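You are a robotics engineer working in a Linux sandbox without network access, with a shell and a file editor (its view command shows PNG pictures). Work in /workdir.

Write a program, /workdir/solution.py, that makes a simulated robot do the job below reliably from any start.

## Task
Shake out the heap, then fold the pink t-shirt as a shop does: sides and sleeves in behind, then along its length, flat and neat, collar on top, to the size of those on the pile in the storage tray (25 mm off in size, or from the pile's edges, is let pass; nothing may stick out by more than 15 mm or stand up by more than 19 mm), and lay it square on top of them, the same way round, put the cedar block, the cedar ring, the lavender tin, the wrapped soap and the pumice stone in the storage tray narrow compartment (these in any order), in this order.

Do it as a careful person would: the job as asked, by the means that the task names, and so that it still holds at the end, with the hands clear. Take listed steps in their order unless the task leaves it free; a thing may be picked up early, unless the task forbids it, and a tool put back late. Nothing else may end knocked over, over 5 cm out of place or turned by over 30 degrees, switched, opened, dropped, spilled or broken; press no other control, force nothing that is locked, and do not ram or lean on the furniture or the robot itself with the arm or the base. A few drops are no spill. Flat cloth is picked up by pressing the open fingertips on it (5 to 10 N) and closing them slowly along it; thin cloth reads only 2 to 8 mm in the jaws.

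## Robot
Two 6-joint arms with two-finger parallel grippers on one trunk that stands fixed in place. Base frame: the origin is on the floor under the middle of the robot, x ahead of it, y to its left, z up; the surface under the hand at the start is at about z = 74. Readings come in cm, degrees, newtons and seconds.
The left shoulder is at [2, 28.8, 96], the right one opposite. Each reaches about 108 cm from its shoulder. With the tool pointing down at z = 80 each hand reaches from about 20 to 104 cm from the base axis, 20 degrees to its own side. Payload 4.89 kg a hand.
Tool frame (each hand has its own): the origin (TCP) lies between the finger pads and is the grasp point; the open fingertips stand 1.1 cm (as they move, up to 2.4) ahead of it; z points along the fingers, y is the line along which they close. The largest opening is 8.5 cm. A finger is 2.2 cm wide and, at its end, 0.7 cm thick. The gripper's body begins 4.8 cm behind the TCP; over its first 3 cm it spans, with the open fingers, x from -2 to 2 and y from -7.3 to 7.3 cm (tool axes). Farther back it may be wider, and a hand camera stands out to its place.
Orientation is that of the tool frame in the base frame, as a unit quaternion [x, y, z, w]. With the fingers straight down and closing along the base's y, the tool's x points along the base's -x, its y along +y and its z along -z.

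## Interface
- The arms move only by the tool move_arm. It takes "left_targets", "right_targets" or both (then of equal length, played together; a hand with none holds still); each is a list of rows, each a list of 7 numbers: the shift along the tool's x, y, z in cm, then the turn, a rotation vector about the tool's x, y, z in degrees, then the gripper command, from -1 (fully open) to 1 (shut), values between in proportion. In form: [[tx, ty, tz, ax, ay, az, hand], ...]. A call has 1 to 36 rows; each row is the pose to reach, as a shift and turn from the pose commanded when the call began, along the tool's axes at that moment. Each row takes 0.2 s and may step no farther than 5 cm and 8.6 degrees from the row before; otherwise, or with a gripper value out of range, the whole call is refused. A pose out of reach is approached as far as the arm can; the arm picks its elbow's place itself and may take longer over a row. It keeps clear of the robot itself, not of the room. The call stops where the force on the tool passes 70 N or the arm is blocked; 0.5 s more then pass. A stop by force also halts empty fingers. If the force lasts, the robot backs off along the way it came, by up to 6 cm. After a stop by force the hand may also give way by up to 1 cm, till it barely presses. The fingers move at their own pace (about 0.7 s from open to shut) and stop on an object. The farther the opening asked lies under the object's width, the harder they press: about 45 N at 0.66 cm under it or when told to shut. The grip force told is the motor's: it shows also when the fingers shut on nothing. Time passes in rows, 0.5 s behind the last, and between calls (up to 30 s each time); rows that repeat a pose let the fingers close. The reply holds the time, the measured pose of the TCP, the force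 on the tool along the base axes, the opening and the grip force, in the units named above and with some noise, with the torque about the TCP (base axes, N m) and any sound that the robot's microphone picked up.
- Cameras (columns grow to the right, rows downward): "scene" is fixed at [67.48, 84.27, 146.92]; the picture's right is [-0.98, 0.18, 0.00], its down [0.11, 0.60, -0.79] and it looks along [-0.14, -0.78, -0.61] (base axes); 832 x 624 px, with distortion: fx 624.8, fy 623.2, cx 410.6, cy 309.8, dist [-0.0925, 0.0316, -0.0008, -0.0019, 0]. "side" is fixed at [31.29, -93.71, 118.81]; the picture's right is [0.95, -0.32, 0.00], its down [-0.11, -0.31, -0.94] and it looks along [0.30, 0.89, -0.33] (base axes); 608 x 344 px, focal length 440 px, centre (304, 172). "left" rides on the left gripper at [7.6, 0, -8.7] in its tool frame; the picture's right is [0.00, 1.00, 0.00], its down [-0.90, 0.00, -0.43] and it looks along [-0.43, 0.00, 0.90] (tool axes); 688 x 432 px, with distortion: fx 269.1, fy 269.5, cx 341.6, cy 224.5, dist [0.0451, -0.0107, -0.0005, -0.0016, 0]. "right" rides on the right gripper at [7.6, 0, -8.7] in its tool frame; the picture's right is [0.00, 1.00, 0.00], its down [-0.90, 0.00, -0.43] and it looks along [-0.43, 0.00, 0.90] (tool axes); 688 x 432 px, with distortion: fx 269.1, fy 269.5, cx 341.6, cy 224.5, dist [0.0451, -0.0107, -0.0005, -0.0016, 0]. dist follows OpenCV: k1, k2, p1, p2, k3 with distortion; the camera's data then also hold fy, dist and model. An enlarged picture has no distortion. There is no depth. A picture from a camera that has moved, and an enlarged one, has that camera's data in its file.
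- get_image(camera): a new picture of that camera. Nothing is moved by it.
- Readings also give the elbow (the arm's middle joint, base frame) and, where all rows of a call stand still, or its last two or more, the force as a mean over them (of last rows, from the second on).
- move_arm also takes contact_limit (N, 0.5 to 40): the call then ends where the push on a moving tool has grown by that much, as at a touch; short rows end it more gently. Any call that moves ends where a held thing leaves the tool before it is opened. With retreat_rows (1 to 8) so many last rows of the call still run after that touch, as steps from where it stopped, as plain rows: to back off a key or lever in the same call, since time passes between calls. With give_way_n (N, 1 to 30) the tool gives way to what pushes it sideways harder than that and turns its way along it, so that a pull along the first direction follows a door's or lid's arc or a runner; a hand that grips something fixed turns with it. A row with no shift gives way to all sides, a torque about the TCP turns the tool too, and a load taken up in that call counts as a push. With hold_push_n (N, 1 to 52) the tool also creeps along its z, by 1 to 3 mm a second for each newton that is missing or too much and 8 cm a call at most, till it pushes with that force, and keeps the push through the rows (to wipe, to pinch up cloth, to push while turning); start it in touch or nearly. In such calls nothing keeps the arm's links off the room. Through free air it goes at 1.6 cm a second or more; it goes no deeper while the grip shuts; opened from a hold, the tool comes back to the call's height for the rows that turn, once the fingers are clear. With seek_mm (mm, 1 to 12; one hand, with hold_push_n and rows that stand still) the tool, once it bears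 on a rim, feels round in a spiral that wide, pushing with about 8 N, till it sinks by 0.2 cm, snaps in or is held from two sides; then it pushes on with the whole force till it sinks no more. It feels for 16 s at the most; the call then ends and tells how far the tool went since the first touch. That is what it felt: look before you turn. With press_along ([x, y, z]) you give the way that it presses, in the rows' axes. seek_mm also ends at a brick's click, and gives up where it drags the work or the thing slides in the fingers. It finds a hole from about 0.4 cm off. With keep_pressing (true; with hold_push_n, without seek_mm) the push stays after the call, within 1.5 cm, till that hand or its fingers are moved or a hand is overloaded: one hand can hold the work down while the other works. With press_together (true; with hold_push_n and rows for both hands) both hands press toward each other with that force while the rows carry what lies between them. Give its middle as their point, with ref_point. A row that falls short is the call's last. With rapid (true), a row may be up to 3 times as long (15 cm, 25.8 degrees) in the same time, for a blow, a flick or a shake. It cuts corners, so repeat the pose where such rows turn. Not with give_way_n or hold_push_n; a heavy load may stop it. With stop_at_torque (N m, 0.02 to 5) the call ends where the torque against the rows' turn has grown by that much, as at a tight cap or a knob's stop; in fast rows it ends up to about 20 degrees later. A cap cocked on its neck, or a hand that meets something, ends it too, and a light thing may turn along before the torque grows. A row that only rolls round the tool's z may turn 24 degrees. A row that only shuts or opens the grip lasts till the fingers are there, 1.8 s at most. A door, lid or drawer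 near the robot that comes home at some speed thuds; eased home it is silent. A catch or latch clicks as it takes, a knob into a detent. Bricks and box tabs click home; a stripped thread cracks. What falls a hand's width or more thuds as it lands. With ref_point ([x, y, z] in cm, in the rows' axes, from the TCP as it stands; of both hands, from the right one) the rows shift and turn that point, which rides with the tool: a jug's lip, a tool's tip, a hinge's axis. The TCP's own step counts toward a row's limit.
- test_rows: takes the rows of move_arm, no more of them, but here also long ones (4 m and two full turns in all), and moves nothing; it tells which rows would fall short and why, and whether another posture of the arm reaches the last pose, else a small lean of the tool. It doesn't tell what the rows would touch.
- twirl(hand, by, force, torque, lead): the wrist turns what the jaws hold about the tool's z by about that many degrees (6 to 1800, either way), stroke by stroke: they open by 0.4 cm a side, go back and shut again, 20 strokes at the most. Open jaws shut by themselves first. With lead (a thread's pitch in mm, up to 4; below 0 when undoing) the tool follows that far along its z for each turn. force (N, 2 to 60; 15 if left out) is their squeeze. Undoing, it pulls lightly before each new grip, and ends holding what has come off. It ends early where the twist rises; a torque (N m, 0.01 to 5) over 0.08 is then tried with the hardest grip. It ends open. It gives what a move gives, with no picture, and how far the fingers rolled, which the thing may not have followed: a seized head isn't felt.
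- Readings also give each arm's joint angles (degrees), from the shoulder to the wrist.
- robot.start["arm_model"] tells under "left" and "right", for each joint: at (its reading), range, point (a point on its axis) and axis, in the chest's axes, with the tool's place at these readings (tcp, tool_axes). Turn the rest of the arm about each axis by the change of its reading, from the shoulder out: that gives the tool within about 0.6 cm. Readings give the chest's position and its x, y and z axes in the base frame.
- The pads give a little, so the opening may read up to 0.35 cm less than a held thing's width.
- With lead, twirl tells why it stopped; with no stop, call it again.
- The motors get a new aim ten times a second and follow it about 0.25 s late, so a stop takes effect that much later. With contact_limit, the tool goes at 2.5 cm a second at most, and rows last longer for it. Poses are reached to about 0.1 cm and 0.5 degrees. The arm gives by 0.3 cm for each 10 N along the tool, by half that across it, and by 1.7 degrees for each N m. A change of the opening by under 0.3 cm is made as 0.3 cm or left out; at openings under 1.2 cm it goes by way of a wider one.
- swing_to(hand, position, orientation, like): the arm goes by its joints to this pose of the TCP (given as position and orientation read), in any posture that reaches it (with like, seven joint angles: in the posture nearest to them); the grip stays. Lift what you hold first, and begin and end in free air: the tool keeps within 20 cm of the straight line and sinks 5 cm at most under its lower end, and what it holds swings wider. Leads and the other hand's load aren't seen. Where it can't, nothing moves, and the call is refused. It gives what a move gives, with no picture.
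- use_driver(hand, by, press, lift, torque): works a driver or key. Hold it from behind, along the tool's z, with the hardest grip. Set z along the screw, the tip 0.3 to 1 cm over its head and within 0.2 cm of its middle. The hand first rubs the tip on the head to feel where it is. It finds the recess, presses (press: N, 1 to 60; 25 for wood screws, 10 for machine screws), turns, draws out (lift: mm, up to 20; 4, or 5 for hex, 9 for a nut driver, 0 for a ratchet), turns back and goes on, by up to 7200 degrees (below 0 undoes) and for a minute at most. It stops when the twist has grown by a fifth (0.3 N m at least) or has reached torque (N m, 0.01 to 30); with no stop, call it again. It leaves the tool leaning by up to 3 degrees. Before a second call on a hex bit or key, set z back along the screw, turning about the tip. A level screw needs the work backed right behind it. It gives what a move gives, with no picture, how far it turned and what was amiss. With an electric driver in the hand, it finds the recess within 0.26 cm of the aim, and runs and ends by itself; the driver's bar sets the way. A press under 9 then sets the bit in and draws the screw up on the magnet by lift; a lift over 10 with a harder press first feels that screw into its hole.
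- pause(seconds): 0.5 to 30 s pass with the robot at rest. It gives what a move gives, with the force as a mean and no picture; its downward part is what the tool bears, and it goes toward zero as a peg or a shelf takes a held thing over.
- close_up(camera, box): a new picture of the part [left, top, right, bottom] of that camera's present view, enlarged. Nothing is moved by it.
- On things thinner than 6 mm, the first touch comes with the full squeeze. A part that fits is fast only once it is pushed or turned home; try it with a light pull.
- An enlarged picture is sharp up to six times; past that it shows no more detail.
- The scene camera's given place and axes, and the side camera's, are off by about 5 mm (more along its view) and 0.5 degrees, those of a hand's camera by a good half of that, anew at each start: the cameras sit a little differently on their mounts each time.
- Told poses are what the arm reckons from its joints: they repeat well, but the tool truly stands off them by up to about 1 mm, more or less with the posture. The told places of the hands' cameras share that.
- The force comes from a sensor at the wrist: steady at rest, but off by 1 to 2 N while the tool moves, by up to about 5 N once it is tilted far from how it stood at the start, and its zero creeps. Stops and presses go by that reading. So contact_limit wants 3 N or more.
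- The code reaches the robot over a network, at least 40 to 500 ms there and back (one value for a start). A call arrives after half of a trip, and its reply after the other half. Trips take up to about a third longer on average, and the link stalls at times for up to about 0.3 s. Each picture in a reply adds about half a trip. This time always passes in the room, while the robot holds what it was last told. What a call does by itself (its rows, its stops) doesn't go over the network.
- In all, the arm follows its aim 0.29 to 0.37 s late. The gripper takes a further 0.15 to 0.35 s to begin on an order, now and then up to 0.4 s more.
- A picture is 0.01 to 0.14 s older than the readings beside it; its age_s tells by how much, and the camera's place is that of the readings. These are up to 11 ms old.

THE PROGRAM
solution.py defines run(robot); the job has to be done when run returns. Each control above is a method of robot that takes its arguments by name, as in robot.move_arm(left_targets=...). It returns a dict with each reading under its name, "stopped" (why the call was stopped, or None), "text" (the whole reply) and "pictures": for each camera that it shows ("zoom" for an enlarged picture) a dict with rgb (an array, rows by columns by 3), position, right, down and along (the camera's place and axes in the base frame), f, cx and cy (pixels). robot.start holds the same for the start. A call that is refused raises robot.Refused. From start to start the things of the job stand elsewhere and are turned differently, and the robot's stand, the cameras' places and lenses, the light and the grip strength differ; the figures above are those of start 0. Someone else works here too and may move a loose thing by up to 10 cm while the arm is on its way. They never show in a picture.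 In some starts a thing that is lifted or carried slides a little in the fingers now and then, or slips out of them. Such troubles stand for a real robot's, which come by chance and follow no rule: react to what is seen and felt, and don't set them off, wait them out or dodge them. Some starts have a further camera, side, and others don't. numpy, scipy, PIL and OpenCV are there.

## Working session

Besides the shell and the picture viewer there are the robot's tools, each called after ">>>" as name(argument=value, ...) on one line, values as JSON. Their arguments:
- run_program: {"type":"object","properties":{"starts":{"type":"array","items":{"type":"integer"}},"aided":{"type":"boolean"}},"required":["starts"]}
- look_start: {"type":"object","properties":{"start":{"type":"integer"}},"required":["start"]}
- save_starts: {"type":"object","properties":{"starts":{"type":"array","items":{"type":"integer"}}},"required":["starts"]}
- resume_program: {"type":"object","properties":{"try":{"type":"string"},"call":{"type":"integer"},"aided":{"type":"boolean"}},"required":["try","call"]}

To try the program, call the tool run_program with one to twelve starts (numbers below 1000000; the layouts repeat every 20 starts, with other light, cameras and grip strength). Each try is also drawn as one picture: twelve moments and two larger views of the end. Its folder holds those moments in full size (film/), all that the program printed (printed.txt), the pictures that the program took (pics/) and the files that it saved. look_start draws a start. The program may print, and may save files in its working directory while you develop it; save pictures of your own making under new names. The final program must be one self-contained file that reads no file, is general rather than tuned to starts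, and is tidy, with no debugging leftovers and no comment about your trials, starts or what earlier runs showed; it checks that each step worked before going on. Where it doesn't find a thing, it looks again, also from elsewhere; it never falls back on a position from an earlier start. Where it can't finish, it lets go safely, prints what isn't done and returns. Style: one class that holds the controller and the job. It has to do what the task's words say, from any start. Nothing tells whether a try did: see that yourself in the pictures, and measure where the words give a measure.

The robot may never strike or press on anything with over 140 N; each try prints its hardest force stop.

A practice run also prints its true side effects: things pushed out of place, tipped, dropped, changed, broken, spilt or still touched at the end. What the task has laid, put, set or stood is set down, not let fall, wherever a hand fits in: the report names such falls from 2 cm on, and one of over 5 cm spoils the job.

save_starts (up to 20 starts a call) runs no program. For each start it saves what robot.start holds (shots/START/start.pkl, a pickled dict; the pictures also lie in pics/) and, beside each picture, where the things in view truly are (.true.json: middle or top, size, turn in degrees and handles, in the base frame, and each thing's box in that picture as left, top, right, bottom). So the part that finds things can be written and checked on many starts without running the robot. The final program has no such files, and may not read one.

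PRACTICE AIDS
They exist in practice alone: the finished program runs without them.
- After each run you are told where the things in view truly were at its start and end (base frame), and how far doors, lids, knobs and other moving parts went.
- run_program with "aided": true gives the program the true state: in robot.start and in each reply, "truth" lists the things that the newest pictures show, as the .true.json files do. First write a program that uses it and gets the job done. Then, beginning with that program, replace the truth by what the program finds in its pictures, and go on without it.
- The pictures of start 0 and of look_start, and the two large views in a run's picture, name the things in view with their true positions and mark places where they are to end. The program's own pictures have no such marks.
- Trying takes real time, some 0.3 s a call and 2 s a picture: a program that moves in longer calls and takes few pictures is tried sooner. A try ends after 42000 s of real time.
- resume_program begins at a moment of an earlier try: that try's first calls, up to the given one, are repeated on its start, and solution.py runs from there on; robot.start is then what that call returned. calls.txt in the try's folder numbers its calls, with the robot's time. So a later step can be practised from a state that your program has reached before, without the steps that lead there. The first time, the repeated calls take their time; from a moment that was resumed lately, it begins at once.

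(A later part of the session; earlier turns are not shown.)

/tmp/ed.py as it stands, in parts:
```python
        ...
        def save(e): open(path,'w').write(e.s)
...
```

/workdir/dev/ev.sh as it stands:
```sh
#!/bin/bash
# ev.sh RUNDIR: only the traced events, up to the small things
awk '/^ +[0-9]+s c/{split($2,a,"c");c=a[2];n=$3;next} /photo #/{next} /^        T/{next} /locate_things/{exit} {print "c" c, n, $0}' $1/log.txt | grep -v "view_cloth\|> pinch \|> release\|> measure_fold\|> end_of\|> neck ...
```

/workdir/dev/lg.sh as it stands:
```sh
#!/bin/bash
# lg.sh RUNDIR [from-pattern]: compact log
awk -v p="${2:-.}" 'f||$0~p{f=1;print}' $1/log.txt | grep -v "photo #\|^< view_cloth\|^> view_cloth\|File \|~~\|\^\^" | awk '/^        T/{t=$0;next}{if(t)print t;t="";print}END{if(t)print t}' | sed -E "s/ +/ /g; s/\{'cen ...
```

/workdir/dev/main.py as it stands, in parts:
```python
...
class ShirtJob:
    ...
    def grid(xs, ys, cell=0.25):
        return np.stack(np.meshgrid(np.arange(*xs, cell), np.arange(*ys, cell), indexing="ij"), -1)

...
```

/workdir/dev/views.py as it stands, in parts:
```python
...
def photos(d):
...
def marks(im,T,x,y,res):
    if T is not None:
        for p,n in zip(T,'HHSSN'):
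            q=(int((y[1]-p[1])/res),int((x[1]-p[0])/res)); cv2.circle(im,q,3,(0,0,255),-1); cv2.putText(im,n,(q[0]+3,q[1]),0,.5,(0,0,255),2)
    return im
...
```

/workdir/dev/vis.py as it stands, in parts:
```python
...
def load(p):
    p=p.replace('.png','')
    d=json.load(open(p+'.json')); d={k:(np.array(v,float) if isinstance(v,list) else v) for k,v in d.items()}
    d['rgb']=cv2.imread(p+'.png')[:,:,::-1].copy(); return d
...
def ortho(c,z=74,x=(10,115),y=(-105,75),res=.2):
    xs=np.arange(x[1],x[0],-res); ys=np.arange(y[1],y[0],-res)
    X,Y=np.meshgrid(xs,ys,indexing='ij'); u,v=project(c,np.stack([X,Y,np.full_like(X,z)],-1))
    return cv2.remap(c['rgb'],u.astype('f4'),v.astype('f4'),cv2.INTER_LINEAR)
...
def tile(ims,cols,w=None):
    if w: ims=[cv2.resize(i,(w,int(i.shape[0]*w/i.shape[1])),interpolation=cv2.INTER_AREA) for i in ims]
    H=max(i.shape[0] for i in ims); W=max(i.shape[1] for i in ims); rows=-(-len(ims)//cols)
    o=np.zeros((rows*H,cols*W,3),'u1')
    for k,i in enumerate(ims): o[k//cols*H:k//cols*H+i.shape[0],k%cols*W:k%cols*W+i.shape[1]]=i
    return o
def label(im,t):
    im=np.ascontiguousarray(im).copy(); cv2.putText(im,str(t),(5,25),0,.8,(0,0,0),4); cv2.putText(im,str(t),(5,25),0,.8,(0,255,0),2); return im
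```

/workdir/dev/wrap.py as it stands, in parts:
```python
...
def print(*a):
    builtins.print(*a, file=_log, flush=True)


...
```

```bash
cd /workdir && for s in 96 87; do echo "=== $s"; dev/ev.sh runs/017_start$s; done; for s in 80 82 96; do echo == $s; dev/lg.sh runs/017_start$s "> lay_on_pile" | head -28 | cut -c1-210; done
```

```text
=== 96
c > survey () 
c7.6 #7 < measure_fold ([47.7 -35.0 3.0] [36.3 27.8]) 
c10.3 #9 > move_tub ([91.4 14.1 180.0]) 
c34.0 #19 23.5 103.5 64.5 [47.7 -35.0 3.0] [36.3 27.8] [47.7 -30.7 2.8]
c36.9 #21 < fit_part ([41.4 -38.5 90.0] 2.5) 
c36.9 #21 < fit_part ([47.0 -38.6 91.0] 0.433) 
c36.9 #21 < match_spread (None None) 
c36.9 #21 area 423.0
c36.9 #21 < fit_part ([102.7 28.6 167.1] 1.7) 
c36.9 #21 < fit_part ([104.1 19.5 167.6] 2.0) 
c36.9 #21 > grab_heap ([47.8 17.6]) 
c41.5 #26 < heap_top ([50.3 18.6] 87.5) 
c49.0 #28 > take_lowest (right) {bunched:True}
c58.3 #30 > pinch_tip (left [39.8 7.0] [-0.9 0.4]) 
c68.2 #34 > take_lowest (left) 
c78.7 #37 > pinch_tip (right [37.2 21.8] [-0.5 -0.9]) 
c91.8 #41 > take_lowest (right) 
c103.1 #44 > pinch_tip (left [46.0 19.8] [-0.8 0.5]) 
c112.5 #48 > lay_diagonal () 
c120.1 #50 < stretch 74.7 
c132.3 #53 < fit_part ([82.5 -4.2 104.1] 2.4) 
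c132.3 #53 < fit_part ([87.1 -2.9 106.1] 0.389) 
c132.3 #53 < match_spread (None None) 
c132.3 #53 area 2013.1875
c132.3 #53 < fit_part ([92.0 2.6 137.6] 0.270) 
c132.3 #53 < fit_part ([90.8 1.4 135.2] 0.143) 
c132.3 #53 < free_shoulders {left:[58.5 56.5] right:[35.0 33.5]} 
c132.3 #53 > shake_by_shoulders ({left:[58.5 56.5] right:[35.0 33.5]}) 
c175.1 #70 > lay_flat () {left_yaw:0.000}
c182.0 #73 < stretch 55.7 
c195.4 #76 < fit_part ([46.3 -3.4 96.7] 0.600) 
c195.4 #76 < fit_part ([47.3 -3.7 99.0] 0.180) 
c195.4 #76 < match_spread ([46.3 -3.4 96.7] [47.3 -3.7 99.0]) 
c195.4 #76 area 2760.875
c195.4 #76 < neckband (0.055 -0.000 1.6) 
c195.4 #76 < neckband (0.057 0.400 -0.400) 
c195.4 #76 < far_line ([60.5 1.5] [52.0 60.3]) 
c195.4 #76 > fold_first_side ([60.5 1.5] [52.0 60.3]) 
c195.4 #76 > pinch_line ([60.5 1.5] [52.0 60.3]) 
c224.5 #85 > fold_second_side ([44.5 28.1 90.0] <(352, 379)> <(352, 379, 2)>) 
c224.5 #85 < fit_part ([45.8 -5.5 90.6] 0.253) 
c245.8 #92 > smooth_cuff ([36.7 46.6] [43.8 34.5]) 
c252.6 #94 < measure_fold ([43.5 29.3 92.4] [68.5 28.0]) 
c252.6 #94 widths [28.1 28.3 28.6 28.6 28.6 28.5 28.3 27.8 27.6 27. 26.3 25.8 25.3 24.8
c252.6 #94 24.5]
c252.6 #94 > fold_hem ([43.5 29.3 92.4] [68.5 28.0] <(352, 379)> <(352, 379, 2)>) 
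c252.6 #94 < end_of ([44.8 -4.9 92.4] 11.0) 
c252.6 #94 < end_of ([42.0 62.4 92.4] 9.2) 
c252.6 #94 < fit_part ([41.8 -4.8 88.0] 0.159) 
c273.6 #100 < fit_part ([45.2 -31.8 91.1] 0.256) 
c282.7 #104 < measure_fold ([42.5 17.8 93.2] [37.7 29.2]) 
c282.7 #104 widths [29.8 29.3 29.6 29.6 29.3 28.3 28.3]
c285.6 #107 < measure_fold ([47.7 -35.0 3.3] [36.2 27.8]) 
c291.3 #112 > lay_on_pile ([42.5 17.8 93.2] [37.7 29.2] <(352, 379)> <(352, 379, 2)>) 
c291.3 #112 < end_of ([41.0 35.9 93.2] 11.1) 
c343.2 #138 < lay_on_pile ([67.7 -33.9 183.3] 11.4) 
c343.2 #138 level 78.25
c343.2 #138 > neaten ([67.7 -33.9 183.3] 11.4 78.2) 
c349.7 #142 < judge_pile (2.0 6.5 3.5) 
c349.7 #142 < neaten False 
c349.7 #142 PAT
c376.5 #158 < judge_pile (1.9 6.5 3.5) 
c376.5 #158 good False
=== 87
c > survey () 
c6.7 #7 < measure_fold ([46.8 -55.0 -1.2] [36.6 27.7]) 
c9.2 #9 > move_tub ([90.9 -6.0 180.0]) 
c31.8 #18 24.0 103.0 44.0 [46.8 -55.0 -1.2] [36.6 27.7] [47.3 -50.5 -3.0]
c34.4 #20 < fit_part ([73.9 -56.4 113.5] 2.5) 
c34.4 #20 < fit_part ([72.5 -56.9 113.1] 0.496) 
c34.4 #20 < match_spread (None None) 
c34.4 #20 area 437.375
c34.4 #20 < fit_part ([86.7 -43.1 110.9] 2.0) 
c34.4 #20 < fit_part ([85.2 -48.7 115.6] 2.1) 
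c34.4 #20 > grab_heap ([48.7 -5.0]) 
c38.3 #25 < heap_top ([46.7 -7.3] 88.0) 
c45.6 #27 > take_lowest (right) {bunched:True}
c55.0 #29 > pinch_tip (left [39.8 -13.4] [-0.9 0.5]) 
c69.2 #33 > take_lowest (left) 
c78.9 #36 > pinch_tip (right [52.2 8.3] [0.6 -0.8]) 
c91.2 #40 > take_lowest (right) 
c102.5 #43 > pinch_tip (left [36.0 0.1] [-0.9 0.4]) 
c115.0 #47 > lay_diagonal () 
c122.6 #49 < stretch 75.1 
c134.7 #52 < fit_part ([74.8 -25.2 100.6] 2.3) 
c134.7 #52 < fit_part ([78.1 -24.8 97.4] 0.433) 
c134.7 #52 < match_spread (None None) 
c134.7 #52 area 1918.5625
c134.7 #52 < fit_part ([87.8 -18.8 133.2] 0.334) 
c134.7 #52 < fit_part ([86.1 -20.2 129.7] 0.162) 
c134.7 #52 < free_shoulders {left:[59.0 38.1] right:[33.8 17.1]} 
c134.7 #52 > shake_by_shoulders ({left:[59.0 38.1] right:[33.8 17.1]}) 
c175.5 #69 > lay_flat () {left_yaw:0.000}
c183.0 #72 < stretch 60.9 
c196.8 #75 < fit_part ([48.7 -24.0 98.2] 0.845) 
c196.8 #75 < fit_part ([52.3 -23.4 101.1] 0.353) 
c196.8 #75 < match_spread ([48.7 -24.0 98.2] [48.7 -24.0 98.2]) 
c196.8 #75 area 2831.25
c196.8 #75 < neckband (0.007 -0.800 -0.400) 
c196.8 #75 < neckband (0.007 -0.800 -0.400) 
c196.8 #75 < far_line ([68.5 -18.4] [59.8 37.8]) 
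c196.8 #75 > pinch_line ([68.5 -18.4] [59.8 37.8]) 
c210.5 #80 > lay_flat () 
c217.7 #82 < stretch 59.3 
c230.4 #85 < fit_part ([46.8 -22.4 91.9] 1.2) 
c230.4 #85 < fit_part ([50.1 -22.6 93.1] 0.306) 
c230.4 #85 < match_spread (None [50.1 -22.6 93.1]) 
c230.4 #85 area 2785.5
c230.4 #85 < far_line ([64.0 -18.9] [66.5 37.6]) 
c230.4 #85 > pinch_line ([64.0 -18.9] [66.5 37.6]) 
c245.2 #90 > lay_flat () 
c252.5 #92 < stretch 60.6 
c265.3 #95 < fit_part ([40.8 -23.7 83.7] 0.598) 
c265.3 #95 < fit_part ([43.6 -24.4 86.4] 0.168) 
c265.3 #95 < match_spread ([40.8 -23.7 83.7] [43.6 -24.4 86.4]) 
c265.3 #95 area 2902.3125
c265.3 #95 < neckband (0.004 1.6 -1.2) 
c265.3 #95 < neckband (0.001 -0.000 -1.6) 
c265.3 #95 < far_line ([61.5 -22.9] [67.2 33.8]) 
c265.3 #95 > pinch_line ([61.5 -22.9] [67.2 33.8]) 
c280.2 #100 > lay_flat () 
c287.5 #102 < stretch 60.1 
c300.2 #105 < fit_part ([40.8 -22.3 85.7] 0.562) 
c300.2 #105 < fit_part ([44.2 -23.0 88.6] 0.205) 
c300.2 #105 < match_spread ([40.8 -22.3 85.7] [44.2 -23.0 88.6]) 
c300.2 #105 area 2871.375
c300.2 #105 < neckband (0.045 0.800 -1.6) 
c300.2 #105 < neckband (0.045 0.800 -0.800) 
c300.2 #105 < far_line ([55.5 -19.9] [60.2 39.6]) 
c300.2 #105 > fold_first_side ([55.5 -19.9] [60.2 39.6]) 
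c300.2 #105 > pinch_line ([55.5 -19.9] [60.2 39.6]) 
c327.9 #114 > fold_second_side ([45.0 8.0 90.0] <(348, 376)> <(348, 376, 2)>) 
c327.9 #114 < fit_part ([31.0 -22.1 76.4] 0.409) 
c327.9 #114 folding the shirt: the second side does not lie flat
c327.9 #114 > let_go () 
c330.9 #118 < fit_part ([40.9 -25.7 86.3] 0.694) 
c330.9 #118 < fit_part ([39.9 -25.5 85.4] 0.109) 
c330.9 #118 < match_spread ([40.9 -25.7 86.3] [39.9 -25.5 85.4]) 
c330.9 #118 area 2466.4375
c330.9 #118 < neckband (0.005 -1.6 1.6) 
c330.9 #118 < neckband (0.005 1.6 -1.6) 
c330.9 #118 < far_line ([61.5 -24.9] [64.5 32.1]) 
c330.9 #118 > pinch_line ([61.5 -24.9] [64.5 32.1]) 
c342.2 #123 > lay_flat () 
c349.3 #125 < stretch 59.3 
c362.3 #128 < fit_part ([43.0 -23.2 87.9] 1.3) 
c362.3 #128 < fit_part ([47.6 -23.8 91.2] 0.240) 
c362.3 #128 < match_spread (None [47.6 -23.8 91.2]) 
c362.3 #128 area 2739.9375
c362.3 #128 < far_line ([62.0 -19.2] [64.0 35.6]) 
c362.3 #128 > pinch_line ([62.0 -19.2] [64.0 35.6]) 
c375.5 #133 > lay_flat () 
c375.5 #133 > let_go () 
== 80
> lay_on_pile ([41.5 17.4 95.9] [37.8 29.5] <(350, 381)> <(350, 381, 2)>) 
> end_of ([41.5 17.4 95.9] <(16397, 2)> 1) 
< end_of ([39.1 35.7 95.9] 11.4) 
 7981s c346.3 #133 n11 | l [50.8 31.9 92.1 6.0 -12.1 0.1] F[0.1 0.0 -0.5] w8.49 g0 | r [28.4 29.4 91.7 6.1 0.2 -0.2] F[0.9 -0.7 0.3] w8.49 g0 
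> pinch ({left:[50.8 32.9 74.4 5.9 -11.5 -4.3] right:[28.1 30.6 74.4 5.9 0.4 -4.3]} 8.5 0.496 {left:[51.1 29.2 74.4 5.9 -10.8 -10.7] right:[28.5 26.9 74.4 5.9 1.1 -10.7]}) 
 8009s c348.8 #134 n7 | l [50.8 32.9 73.6 5.5 -11.4 -4.0] F[0.0 0.2 0.5] w8.49 g0 | r [28.1 30.7 73.5 5.5 0.3 -4.5] F[0.6 -0.1 0.4] w8.53 g0 
 T ([45.3 23.5 78.2] [31.5 26.8 76.2] [49.8 21.4 74.8] [39.5 18.2 75.6] [43.7 35.0 74.2]) top_z: 78.9, lies_open: 0.29}
 8155s c353.2 #135 n13 {hold_push_n:9} | l [51.0 29.1 74.4 5.9 -10.7 -11.0] e0.6 F[-0.8 1.0 4.1] w1.71 g0 | r [28.5 26.8 74.1 5.8 1.1 -10.5] e0.9 F[-0.1 1.5 3.9] w1.77 g1 
 T ([44.9 24.6 78.0] [31.3 26.4 75.4] [49.8 21.5 74.9] [39.5 18.2 75.6] [44.9 31.4 75.2]) top_z: 78.9, lies_open: 0.27}
 8383s c359.2 #136 n1 | l [51.1 29.0 74.4 5.9 -10.6 -11.2] F[-0.4 -0.9 4.9] w0.78 g13 | r [28.6 26.7 74.2 5.8 1.2 -10.7] F[0.4 -0.8 3.5] w0.0 g14 
 T ([44.8 24.8 78.0] [31.4 27.0 75.3] [49.8 21.5 74.8] [39.5 18.3 75.6] [45.1 31.1 75.1]) top_z: 78.8, lies_open: 0.27}
 8498s c362.2 #137 n10 | r [28.1 30.7 73.4 6.1 0.4 -4.1] F[1.0 -0.6 0.4] w8.53 g0 
 T ([44.9 24.8 78.0] [31.5 27.0 75.9] [49.8 21.5 74.8] [39.5 18.3 75.6] [45.2 31.2 75.0]) top_z: 78.8, lies_open: 0.27}
 8643s c366.2 #139 n13 {hold_push_n:9} | r [28.5 26.8 74.1 6.0 0.8 -10.5] e0.9 F[0.0 0.2 1.5] w1.71 g0 
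 T ([44.9 24.8 78.0] [31.4 26.6 75.5] [49.8 21.5 74.8] [39.5 18.3 75.6] [45.2 31.2 75.0]) top_z: 78.8, lies_open: 0.27}
 8753s c368.4 #141 n1 | r [28.5 26.8 74.2 6.0 0.8 -10.6] F[0.8 -0.4 1.3] w0.0 g30 
 T ([44.9 24.8 78.0] [31.4 27.2 75.3] [49.8 21.5 74.8] [39.5 18.3 75.6] [45.3 31.3 75.0]) top_z: 78.8, lies_open: 0.27}
 8929s c371.8 #143 n10 | r [28.2 30.6 73.5 5.9 0.8 -4.3] F[0.3 -1.2 -0.1] w8.49 g0 
 T ([44.9 24.8 78.0] [31.4 27.2 75.7] [49.8 21.5 74.8] [39.5 18.3 75.6] [45.3 31.3 75.0]) top_z: 78.8, lies_open: 0.27}
 9125s c375.8 #145 n13 {hold_push_n:9} | r [28.5 26.8 74.1 5.6 0.9 -10.8] e0.9 F[0.5 1.9 3.1] w1.71 g0 
 T ([44.9 24.8 78.0] [31.3 26.7 75.4] [49.8 21.5 74.8] [39.5 18.3 75.6] [45.3 31.3 75.0]) top_z: 78.8, lies_open: 0.27}
 9222s c377.9 #147 n1 | r [28.6 26.7 74.1 5.6 0.9 -10.8] F[1.3 -0.4 1.6] w0.0 g28 
 T ([44.9 24.8 78.0] [31.3 27.1 75.2] [49.8 21.5 74.8] [39.5 18.3 75.6] [45.3 31.3 75.0]) top_z: 78.8, lies_open: 0.27}
folding the shirt: the fingers did not catch the cloth
> let_go () 
 9632s c386.5 #149 n33 | l [51.5 18.5 83.8 -89.8 -0.2 0.1] F[-0.5 0.6 0.0] w0.68 g11 | r [48.1 -26.4 116.1 90.1 0.2 0.0] F[0.7 -0.8 0.6] w4.0 g0 
 T ([46.4 18.1 74.1] [38.7 27.7 74.7] [44.2 21.7 82.5] [44.5 30.2 78.7] [53.1 19.6 83.2]) top_z: 87.4, lies_open: 0.11}
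 9802s c390.6 #150 n5 | l [51.5 18.4 98.7 -89.8 -0.2 0.1] F[-0.1 0.8 -0.1] w8.49 g0 
== 82
> lay_on_pile ([47.2 22.6 94.3] [38.4 30.5] <(350, 388)> <(350, 388, 2)>) 
> end_of ([47.2 22.6 94.3] <(17283, 2)> 1) 
< end_of ([46.4 40.0 94.3] 10.4) 
 9405s c357.0 #128 n13 | l [57.0 35.8 92.0 4.5 -12.1 -0.1] F[-0.2 0.6 -0.2] w8.53 g0 | r [36.4 34.1 91.7 4.2 0.0 -0.2] F[1.2 -0.1 0.3] w8.53 g0 
> pinch ({left:[57.0 36.9 74.4 4.3 -11.6 -4.3] right:[36.3 35.3 74.4 4.3 0.3 -4.3]} 8.5 0.496 {left:[57.3 33.1 74.4 4.3 -11.2 -10.8] right:[36.6 31.6 74.4 4.3 0.8 -10.8]}) 
 9452s c359.7 #129 n7 | l [57.0 36.9 73.5 4.5 -11.6 -4.4] F[0.1 1.2 0.6] w8.53 g0 | r [36.4 35.4 73.5 4.2 0.3 -4.2] F[0.8 0.4 0.7] w8.53 g0 
 T ([56.6 30.3 76.8] [40.1 30.4 75.8] [52.7 26.3 75.5] [44.6 23.0 76.5] [47.8 39.9 74.4]) top_z: 78.4, lies_open: 0.3}
 9703s c364.1 #130 n13 {hold_push_n:9} | l [57.2 33.2 74.4 4.3 -11.1 -10.4] e0.6 F[-0.5 2.9 4.8] w1.43 g4 | r [36.6 31.5 74.2 4.5 0.9 -10.9] e0.8 F[1.9 -0.2 7.5] w1.56 g2 
 T ([56.3 30.5 76.9] [39.9 30.1 75.9] [52.6 26.2 75.5] [44.5 22.9 76.5] [47.7 35.1 74.8]) top_z: 78.9, lies_open: 0.27}
 10099s c370.1 #131 n1 | l [57.2 33.1 74.5 4.3 -10.9 -10.6] F[0.3 0.4 7.6] w0.75 g11 | r [36.6 31.4 74.3 4.6 0.7 -11.0] F[1.3 -0.4 8.1] w0.65 g28 
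 T ([56.4 30.6 77.0] [39.8 30.2 76.0] [52.6 26.3 75.5] [44.5 23.0 76.6] [47.8 34.7 74.8]) top_z: 79.1, lies_open: 0.26}
 10450s c378.2 #132 n36 | l [34.7 -41.6 110.8 91.7 -14.1 -22.9] F[0.0 0.0 -0.6] w0.65 g5 | r [35.1 -63.1 110.3 91.5 0.1 0.1] e0.7 F[0.7 0.6 0.1] w0.51 g44 
 T ([37.5 -15.2 74.2] [27.7 -30.2 73.9] [40.3 -59.9 96.9] [39.0 -39.4 93.7] [33.4 -51.2 111.9]) top_z: 115.0, lies_open: 0.2}
 10757s c383.9 #134 n16 | l [63.4 -40.7 80.5 91.8 5.0 -28.3] F[-0.5 -1.1 0.2] w0.65 g6 | r [64.0 -61.9 80.4 91.9 -24.9 -0.7] F[-0.9 -1.2 0.0] w0.51 g43 
 T ([35.9 -15.5 74.3] [27.5 -31.8 72.5] [55.5 -57.9 78.5] [48.6 -38.7 80.2] [62.1 -50.3 82.4]) top_z: 84.5, lies_open: 0.33}
> release ({left:1 right:-1} 4.0) 
 10916s c387.4 #136 n6 | l [62.9 -38.4 92.0 91.7 18.9 -15.6] F[0.7 0.0 -0.5] w4.05 g0 | r [66.1 -62.0 91.9 92.1 -24.9 -0.0] F[-0.1 -1.2 -0.5] w4.05 g0 
 T ([35.9 -15.5 74.3] [27.5 -31.8 72.4] [55.5 -57.8 78.5] [48.5 -38.7 80.1] [71.1 -49.4 78.6]) top_z: 84.2, lies_open: 0.38}
< lay_on_pile ([73.5 -51.1 181.8] 10.7) 
 level 78.0
> neaten ([73.5 -51.1 181.8] 10.7 78.0) 
> judge_pile (78.0) 
> view_pile () 
 10935s c389.4 #137 n5 | l [47.9 -3.0 98.9 91.8 0.6 -0.4] F[-0.9 -0.3 -0.2] w4.05 g0 | r [66.1 -61.9 97.9 92.1 -25.0 -0.1] F[0.0 -1.5 -0.6] w4.05 g0 
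 10944s c392.3 #138 n5 | r [56.7 -41.6 119.7 89.9 -0.3 -9.5] F[0.7 0.3 1.3] w8.53 g0 
 10951s c394.3 #140 n3 | r [49.6 -48.6 119.7 89.8 0.4 -9.3] F[0.5 0.4 1.5] w8.53 g0 
< view_pile (<(10186, 2)> <(10186,)>) 
 neaten: the shirt has not come to lie on the pile
== 96
> lay_on_pile ([42.5 17.8 93.2] [37.7 29.2] <(352, 379)> <(352, 379, 2)>) 
> end_of ([42.5 17.8 93.2] <(16323, 2)> 1) 
< end_of ([41.0 35.9 93.2] 11.1) 
 7870s c296.7 #118 n10 | l [52.3 31.6 92.0 3.3 -12.2 0.1] F[0.6 -0.1 0.6] w8.51 g0 | r [30.1 30.3 91.8 3.3 0.1 -0.1] F[0.0 0.6 0.1] w8.51 g0 
> pinch ({left:[52.3 32.6 74.4 3.2 -11.7 -4.3] right:[30.2 31.4 74.4 3.2 0.2 -4.3]} 8.5 0.496 {left:[52.5 28.9 74.4 3.2 -11.4 -10.8] right:[30.4 27.6 74.4 3.2 0.6 -10.8]}) 
 7895s c299.0 #119 n7 | l [52.3 32.6 73.6 2.8 -11.8 -4.1] F[0.8 0.4 0.9] w8.51 g0 | r [30.3 31.4 73.6 3.3 0.4 -4.2] F[-0.2 1.0 0.4] w8.51 g0 
 T ([48.0 28.0 75.5] [35.6 28.2 76.1] [49.2 20.0 74.9] [36.7 19.8 75.8] [44.6 34.7 74.2]) top_z: 78.7, lies_open: 0.29}
 7990s c302.5 #120 n13 {hold_push_n:9} | l [52.3 28.9 74.4 3.4 -11.3 -11.0] e0.6 F[0.4 0.4 2.4] w1.6 g2 | r [30.4 27.6 74.1 3.2 0.5 -10.7] e0.9 F[0.0 2.8 4.1] w1.63 g1 
 T ([48.0 27.7 75.5] [35.1 27.7 76.5] [49.1 20.0 74.9] [36.7 19.7 75.8] [44.7 31.2 75.7]) top_z: 78.7, lies_open: 0.26}
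 8206s c308.4 #121 n1 | l [52.3 28.8 74.5 3.4 -11.2 -11.4] F[1.0 -0.7 4.4] w0.72 g20 | r [30.4 27.6 74.2 3.2 0.8 -10.5] F[0.0 0.6 5.5] w0.45 g4 
 T ([47.8 27.9 75.8] [34.8 27.4 77.0] [49.1 20.0 75.0] [36.7 19.7 75.8] [44.7 30.6 75.9]) top_z: 78.7, lies_open: 0.26}
 8311s c311.3 #122 n10 | r [30.2 31.4 73.2 3.2 0.0 -4.6] F[-0.3 1.0 0.4] w8.51 g0 
 T ([47.8 28.0 75.8] [35.2 27.9 76.7] [49.2 20.0 75.0] [36.6 19.7 75.7] [45.2 31.2 75.5]) top_z: 78.7, lies_open: 0.27}
 8455s c315.1 #124 n13 {hold_push_n:9} | r [30.4 27.7 74.1 3.1 0.6 -10.4] e0.9 F[0.2 3.1 3.7] w1.44 g1 
 T ([47.8 28.0 75.8] [35.0 27.8 76.3] [49.2 20.0 75.0] [36.7 19.7 75.8] [44.9 30.8 75.7]) top_z: 78.7, lies_open: 0.26}
 8532s c317.2 #126 n1 | r [30.4 27.5 74.1 3.0 0.7 -10.5] F[-0.7 0.8 3.8] w0.24 g24 
 T ([47.8 28.0 75.8] [34.9 27.7 76.5] [49.2 20.0 75.0] [36.7 19.7 75.8] [44.9 30.8 75.9]) top_z: 78.7, lies_open: 0.26}
 8649s c320.4 #128 n10 | r [30.1 31.3 73.3 3.4 0.0 -4.7] F[-0.3 1.0 0.3] w8.51 g0 
 T ([47.8 28.0 75.8] [35.3 28.1 76.3] [49.2 20.0 75.0] [36.6 19.7 75.8] [45.2 31.2 75.4]) top_z: 78.7, lies_open: 0.27}
 8904s c325.0 #130 n13 {hold_push_n:9} | r [30.4 27.6 74.1 3.1 0.7 -10.5] e0.9 F[0.4 1.7 2.5] w1.63 g0 
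 T ([47.8 28.0 75.8] [35.2 27.8 76.0] [49.2 20.0 75.0] [36.7 19.7 75.8] [45.1 31.0 75.7]) top_z: 78.7, lies_open: 0.27}
 9052s c327.4 #132 n1 | r [30.4 27.6 74.1 3.0 0.9 -10.8] F[0.2 1.5 2.8] w0.24 g19 
 T ([47.8 28.0 75.8] [35.1 27.9 76.3] [49.2 20.0 75.0] [36.6 19.7 75.8] [45.0 30.9 75.8]) top_z: 78.7, lies_open: 0.26}
 9438s c335.9 #134 n36 | l [29.4 -24.9 110.8 93.4 -16.6 -5.4] e0.5 F[0.9 -0.2 0.2] w0.64 g18 | r [30.8 -47.5 110.9 93.3 -7.8 7.3] F[-0.4 0.8 -0.8] w0.19 g17 
 T ([22.8 -19.9 69.5] [32.5 -52.2 77.8] [30.6 -52.1 93.5] [35.1 -29.6 91.6] [28.8 -32.1 112.0]) top_z: 114.7, lies_open: 0.16}
 9676s c340.3 #136 n16 | l [58.3 -23.0 80.5 93.3 -21.9 -3.2] F[0.5 0.1 1.1] w0.64 g18 | r [59.5 -45.7 80.4 93.1 -24.8 -1.2] F[-0.9 -0.6 0.3] w0.19 g17 
 T ([22.8 -19.9 69.5] [33.3 -52.0 78.3] [44.1 -49.4 78.4] [40.7 -32.7 80.3] [58.8 -30.6 82.4]) top_z: 85.6, lies_open: 0.32}
> release ({left:1 right:-1} 4.0) 
```

```bash
cd /workdir && cat dev/views.py dev/show.py; ls runs/017_start80/pics | sed -n 30,70p | tr '\n' ' '; grep -n "photo" runs/017_start80/log.txt | sed -n 25,45p | tr '\n' ' '
```

```text
"""python3 dev/views.py RUNDIR [out] : all view_cloth pairs as orthos with truth marks."""
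import sys,re,glob; sys.path.insert(0,'/workdir/dev')
from vis import *
def photos(d):
    L=open(d+'/log.txt').read().split('\n')
    P=[p for p in sorted(glob.glob(d+'/pics/*.png')) if '/000_' not in p and ('left' in p or 'right' in p)]
    n=-1; ctx=''; T=None; out=[]
    for l in L:
        if l.startswith('        T'):
            T=np.array([[float(v) for v in g.split()] for g in re.findall(r'\[([-\d. ]+)\]',l)[:5]])
        if l.startswith('> '): ctx=l.split()[1]
        if l.startswith('   photo'):
            n+=1
            if n<len(P): out.append((ctx,P[n],T,l.split()[1]))
    return out
def pair(a,b,x,y,res,z=74.4):
    A,B=load(a),load(b); ia,ib=ortho(A,z,x,y,res),ortho(B,z,x,y,res)
    mid=(A['position'][1]+B['position'][1])/2
    c=int((y[1]-mid)/res); im=ib.copy(); im[:,:c]=ia[:,:c]; return im
def marks(im,T,x,y,res):
    if T is not None:
        for p,n in zip(T,'HHSSN'):
            q=(int((y[1]-p[1])/res),int((x[1]-p[0])/res)); cv2.circle(im,q,3,(0,0,255),-1); cv2.putText(im,n,(q[0]+3,q[1]),0,.5,(0,0,255),2)
    return im
def views(d,res=.22):
    P=photos(d); ims=[]
    for k in range(len(P)-1):
        if P[k][0]=='view_cloth' and 'left' in P[k][1] and P[k+1][0]=='view_cloth':
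            m=(load(P[k][1])['position']+load(P[k+1][1])['position'])/2
            x=(m[0]-36,m[0]+42); y=(m[1]-46,m[1]+46)
            ims.append(label(marks(grid(pair(P[k][1],P[k+1][1],x,y,res),x,y,res),P[k+1][2],x,y,res),'    '+d.split('/')[-1][4:]+P[k][3]))
    return ims
if __name__=='__main__':
    ims=[]
    for a in sys.argv[1:]:
        d,*sel=a.split(':'); v=views(d)
        ims+= [v[int(i)] for i in sel[0].split(',')] if sel else v
    save('/workdir/dev/o.png',tile(ims,min(4,len(ims))))
"""python3 dev/show.py COLS WIDTH pic[:l,t,r,b] ... -> dev/o.png"""
import sys
from PIL import Image, ImageDraw
c,w=int(sys.argv[1]),int(sys.argv[2]); ims=[]
for a in sys.argv[3:]:
    p,*b=a.split(':'); i=Image.open(p).convert('RGB')
    if b: i=i.crop(tuple(map(int,b[0].split(','))))
    i=i.resize((w,round(i.size[1]*w/i.size[0])),Image.LANCZOS); ImageDraw.Draw(i).text((3,3),p.split('/')[-3][4:]+' '+p.split('/')[-1][:-4],fill=(0,255,0)); ims.append(i)
h=max(i.size[1] for i in ims); o=Image.new('RGB',(c*w,h*((len(ims)+c-1)//c)))
for k,i in enumerate(ims): o.paste(i,(k%c*w,k//c*h))
o.save('/workdir/dev/o.png')
046_left.png 049_left.json 049_left.png 050_right.json 050_right.png 052_right.json 052_right.png 055_right.json 055_right.png 061_left.json 061_left.png 070_right.json 070_right.png 080_left.json 080_left.png 091_left.json 091_left.png 092_right.json 092_right.png 099_scene.json 099_scene.png 101_scene.json 101_scene.png 103_scene.json 103_scene.png 104_right.json 104_right.png 106_scene.json 106_scene.png 108_scene.json 108_scene.png 110_scene.json 110_scene.png 117_left.json 117_left.png 118_right.json 118_right.png 128_left.json 128_left.png 129_right.json 129_right.png 235:   photo #102 right 256:   photo #110 left 257:   photo #111 right 279:   photo #116 right 288: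   photo #120 left 289:   photo #121 right 296:   photo #123 right 303:   photo #126 right 305:   photo #128 right 307:   photo #129 right 342:   photo #154 right 345:   photo #156 right 347:   photo #158 right 356:   photo #160 right 361:   photo #162 right 371:   photo #169 right 375:   photo #171 right 384:   photo #173 right 389:   photo #175 right 399:   photo #182 right 404:   photo #184 right 
```

```bash
cd /workdir && python3 dev/views.py runs/017_start80:3,4,5 runs/017_start82:4,5,6 runs/017_start96:3,4,5 && python3 -c "
from PIL import Image; print(Image.open('/workdir/dev/o.png').size)"
```

```text
(1676, 1065)
```

View /workdir/dev/o.png

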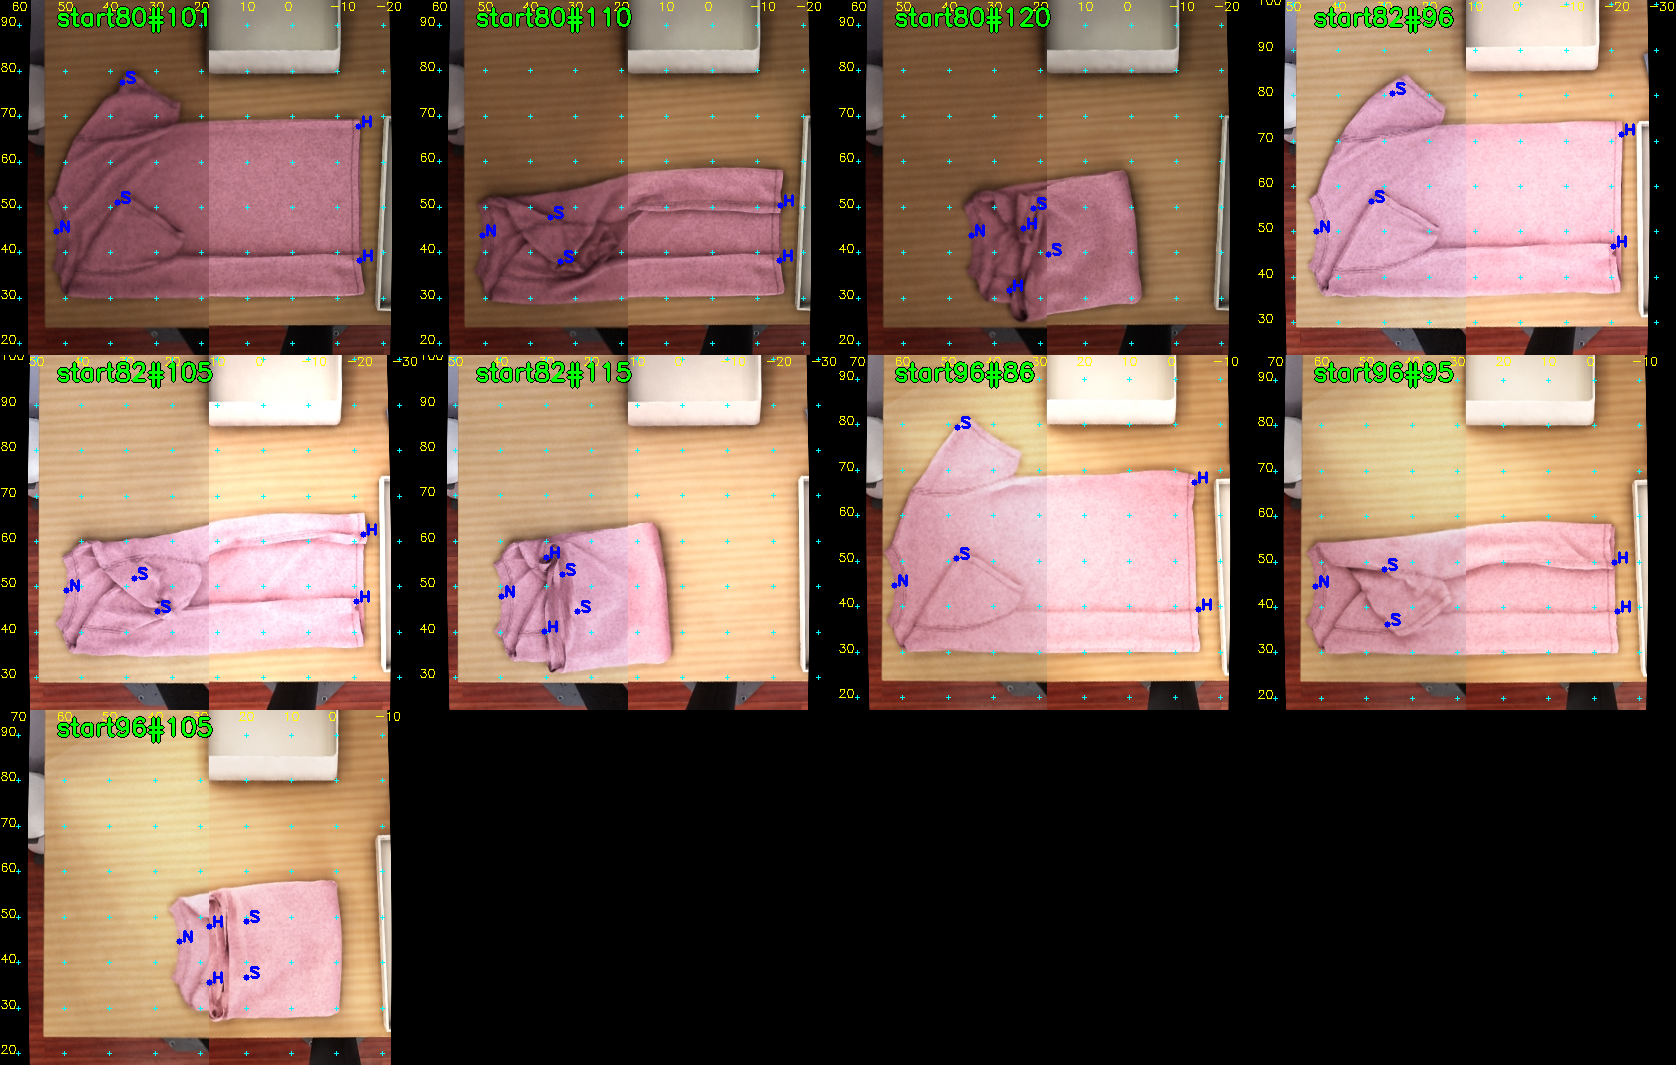

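```bash
cd /workdir && ls runs | grep -E "01[3-6]" | tr '\n' ' '; for d in runs/01[456]_*; do echo $d $(grep -c "> lay_on_pile" $d/log.txt); done | grep -v " 0"; for d in runs/01[3456]_*; do if grep -q "> lay_on_pile" $d/log.txt; then echo == $d; dev/lg.sh $d "> lay_on_pile" | head -9 | grep -v "> end\|> pinch" | cut -c1-200; fi; done
```

```text
013_start7 014_start21 014_start22 014_start29 014_start35 014_start36 014_start39 015_start41 015_start42 015_start49 015_start55 015_start56 015_start59 016_start61 016_start63 016_start68 016_start74 016_start75 016_start79 runs/015_start42 1
runs/015_start56 1
runs/016_start75 1
runs/016_start79 1
== runs/013_start7
> lay_on_pile ([45.2 -8.5 -90.6] [36.5 29.2] <(352, 379)> <(352, 379, 2)>) 
< end_of ([44.9 -24.9 -90.6] 11.6) 
 1848s c212.6 #59 n12 | l [33.5 -24.8 98.7 -0.6 -3.3 -3.4] F[0.8 -0.3 -0.2] w8.51 g0 | r [56.7 -25.1 99.0 -0.7 -11.7 0.1] F[0.2 0.3 1.2] w8.51 g0 
 1944s c214.9 #60 n8 | l [33.4 -21.5 73.7 -0.3 -0.3 1.8] F[0.1 -0.5 1.1] w8.05 g0 | r [56.5 -21.8 73.8 -0.8 -12.1 4.6] F[0.4 0.7 1.8] w8.05 g0 
 T ([36.8 -19.6 75.3] [50.1 -20.3 74.8] [44.5 -13.2 75.6] [50.2 -13.2 74.5] [44.6 -25.5 74.2]) top_z: 77.8, lies_open: 0.3}
 2195s c219.4 #61 n14 {hold_push_n:9} | l [33.5 -18.2 74.6 -0.7 3.4 9.5] F[0.7 -3.0 7.6] w0.88 g33 | r [56.5 -18.2 74.8 -0.3 -11.7 11.4] F[0.4 -0.7 10.5] w1.04 g28 
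 T ([36.8 -17.6 76.4] [50.0 -18.7 76.6] [44.5 -13.1 75.7] [50.0 -13.0 74.5] [45.1 -20.9 74.6]) top_z: 78.0, lies_open: 0.26}
== runs/015_start42
> lay_on_pile ([48.3 20.1 91.0] [37.0 30.2] <(352, 390)> <(352, 390, 2)>) 
< end_of ([48.0 36.8 91.0] 11.7) 
 9793s c327.2 #162 n12 | l [59.8 32.1 92.0 0.9 -12.1 0.2] F[-0.9 -0.4 0.1] w8.48 g0 | r [36.2 31.6 91.9 1.0 0.3 0.0] F[-0.6 0.3 0.2] w8.52 g0 
 9826s c329.4 #163 n7 | l [59.8 33.6 73.8 1.0 -11.9 -4.9] F[0.0 -0.4 0.4] w8.01 g0 | r [36.4 33.3 73.7 1.1 -0.2 -4.6] F[-0.9 0.0 1.4] w8.04 g0 
 T ([56.7 30.8 75.3] [40.7 31.4 76.3] [53.8 24.3 74.8] [46.1 21.2 75.6] [49.0 36.6 74.2]) top_z: 78.3, lies_open: 0.3}
 9934s c332.8 #164 n13 {hold_push_n:9} | l [59.7 30.2 74.6 0.8 -11.8 -11.0] F[0.1 2.7 7.7] w2.04 g4 | r [36.4 29.9 74.6 1.0 0.2 -11.5] F[-0.4 2.5 6.3] w1.96 g3 
 T ([56.3 30.1 75.2] [40.5 30.1 76.5] [53.7 24.2 74.8] [46.0 21.2 75.6] [48.8 32.8 76.0]) top_z: 78.3, lies_open: 0.26}
== runs/015_start56
> lay_on_pile ([42.7 16.7 91.3] [37.6 28.9] <(352, 385)> <(352, 385, 2)>) 
< end_of ([42.1 33.8 91.3] 11.5) 
 10175s c346.5 #151 n10 | l [53.8 29.1 92.0 1.3 -11.9 -0.0] F[-0.1 -0.9 0.2] w8.51 g0 | r [30.6 28.4 91.9 1.7 0.2 0.0] F[-0.2 0.3 -0.2] w8.51 g0 
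 10200s c348.9 #152 n7 | l [53.7 30.8 73.7 1.3 -11.9 -4.6] F[-0.8 -0.6 0.9] w8.05 g0 | r [30.7 30.2 73.8 1.3 0.2 -4.8] F[-0.2 -0.1 0.6] w7.99 g0 
 T ([48.4 27.0 76.0] [34.3 27.7 75.6] [47.5 22.3 74.5] [40.0 18.9 75.4] [44.5 34.3 74.4]) top_z: 80.1, lies_open: 0.29}
 10303s c352.5 #153 n13 {hold_push_n:9} | l [53.6 27.3 74.4 1.6 -11.5 -11.3] e0.6 F[-0.1 2.2 5.6] w2.0 g2 | r [30.7 26.8 74.4 1.4 0.4 -11.4] e0.6 F[0.0 1.9 6.8] w2.0 g1 
 T ([48.3 26.6 75.8] [34.0 26.7 76.0] [47.5 22.1 74.5] [39.9 18.8 75.4] [44.4 30.3 74.7]) top_z: 80.1, lies_open: 0.26}
== runs/016_start75
> lay_on_pile ([47.9 21.1 95.6] [38.1 28.0] <(348, 384)> <(348, 384, 2)>) 
< end_of ([45.4 38.6 95.6] 11.6) 
 8773s c302.9 #145 n10 | l [57.5 34.7 92.1 5.4 -11.9 -0.2] F[-0.9 -0.3 -0.5] w8.53 g0 | r [34.2 32.2 91.7 6.0 0.0 -0.2] e0.5 F[-0.5 -1.4 -0.3] w8.49 g0 
 8813s c305.3 #146 n7 | l [57.3 35.8 73.5 5.6 -11.6 -4.1] F[-1.0 -0.6 0.5] w8.53 g1 | r [34.3 33.5 73.6 5.3 0.3 -4.5] F[-0.5 -0.8 0.7] w8.53 g0 
 T ([53.2 33.3 75.0] [40.0 33.8 75.8] [55.9 24.5 75.0] [43.5 23.6 76.0] [47.7 38.1 74.2]) top_z: 78.3, lies_open: 0.29}
 8966s c308.8 #147 n13 {hold_push_n:9} | l [57.7 32.0 74.6 5.7 -10.4 -10.9] F[-0.7 1.6 6.7] w1.77 g3 | r [34.7 29.8 74.3 5.6 1.2 -10.4] e0.7 F[-0.1 1.6 6.1] w1.71 g1 
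 T ([53.5 31.5 76.9] [40.1 31.3 77.9] [55.7 24.4 75.2] [43.6 23.4 76.1] [48.3 34.0 75.6]) top_z: 78.2, lies_open: 0.25}
== runs/016_start79
> lay_on_pile ([44.2 16.9 90.6] [37.1 29.8] <(348, 371)> <(348, 371, 2)>) 
< end_of ([44.0 33.2 90.6] 10.9) 
 10337s c364.0 #157 n11 | l [55.0 28.4 92.0 0.6 -11.8 0.2] F[-0.6 0.7 -0.1] w8.51 g0 | r [33.3 28.0 91.9 0.5 0.2 0.0] F[-0.7 -0.3 -1.0] w8.51 g0 
 10378s c366.5 #158 n7 | l [55.0 29.3 73.6 0.5 -11.9 -4.5] F[-0.8 0.5 1.3] w8.51 g0 | r [33.1 29.1 73.6 0.6 -0.1 -4.6] F[0.1 0.2 -0.3] w8.51 g0 
 T ([51.1 27.6 75.3] [33.1 26.6 74.8] [51.2 20.8 74.5] [38.5 16.9 75.6] [44.6 33.8 74.2]) top_z: 78.1, lies_open: 0.29}
 10605s c370.9 #159 n13 {hold_push_n:9} | l [55.0 25.7 74.7 0.5 -12.0 -11.0] F[-0.5 1.3 6.0] w1.71 g2 | r [33.3 25.6 74.6 0.6 0.1 -10.4] F[-0.2 3.2 7.2] w1.6 g5 
 T ([51.0 25.9 76.7] [33.1 25.8 74.8] [51.1 20.9 74.6] [38.5 16.9 75.6] [44.6 28.7 75.1]) top_z: 78.4, lies_open: 0.25}
```

```bash
cd /workdir && cat > dev/z2.py <<'EOF'
"""python3 dev/z2.py RUNDIR:idx ... : close orthos of the last view_cloth before lay_on_pile"""
import sys; sys.path.insert(0,'/workdir/dev')
from views import *
ims=[]
for a in sys.argv[1:]:
    d,*sel=a.split(':'); P=photos(d)
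    ks=[k for k in range(len(P)-1) if P[k][0]=='view_cloth' and 'left' in P[k][1] and P[k+1][0]=='view_cloth']
    for i in sel[0].split(','):
        k=ks[int(i)]; T=P[k+1][2]; c=T[4]
        x=(c[0]-20,c[0]+18); y=(c[1]-40,c[1]+5); res=.11
        A=load(P[k][1]); im=ortho(A,75.5,x,y,res)
        im=np.clip(im.astype('f4')*(200/np.percentile(im,95)),0,255).astype('u1')
        ims.append(label(marks(grid(im,x,y,res),T,x,y,res),'    '+d.split('/')[-1][4:]+P[k][3]))
save('/workdir/dev/o.png',tile(ims,min(4,len(ims))))
EOF
for d in runs/015_start42 runs/015_start56 runs/016_start75 runs/016_start79; do awk '/> view_cloth/{n++} /> lay_on_pile/{print n-1; exit}' $d/log.txt; done
```

```text
6
5
5
6
```

```bash
cd /workdir && python3 dev/z2.py runs/015_start42:6 runs/015_start56:5 runs/016_start75:5 runs/016_start79:6 runs/017_start80:5 runs/017_start82:6 runs/017_start96:5
```

```text
(no output)
```

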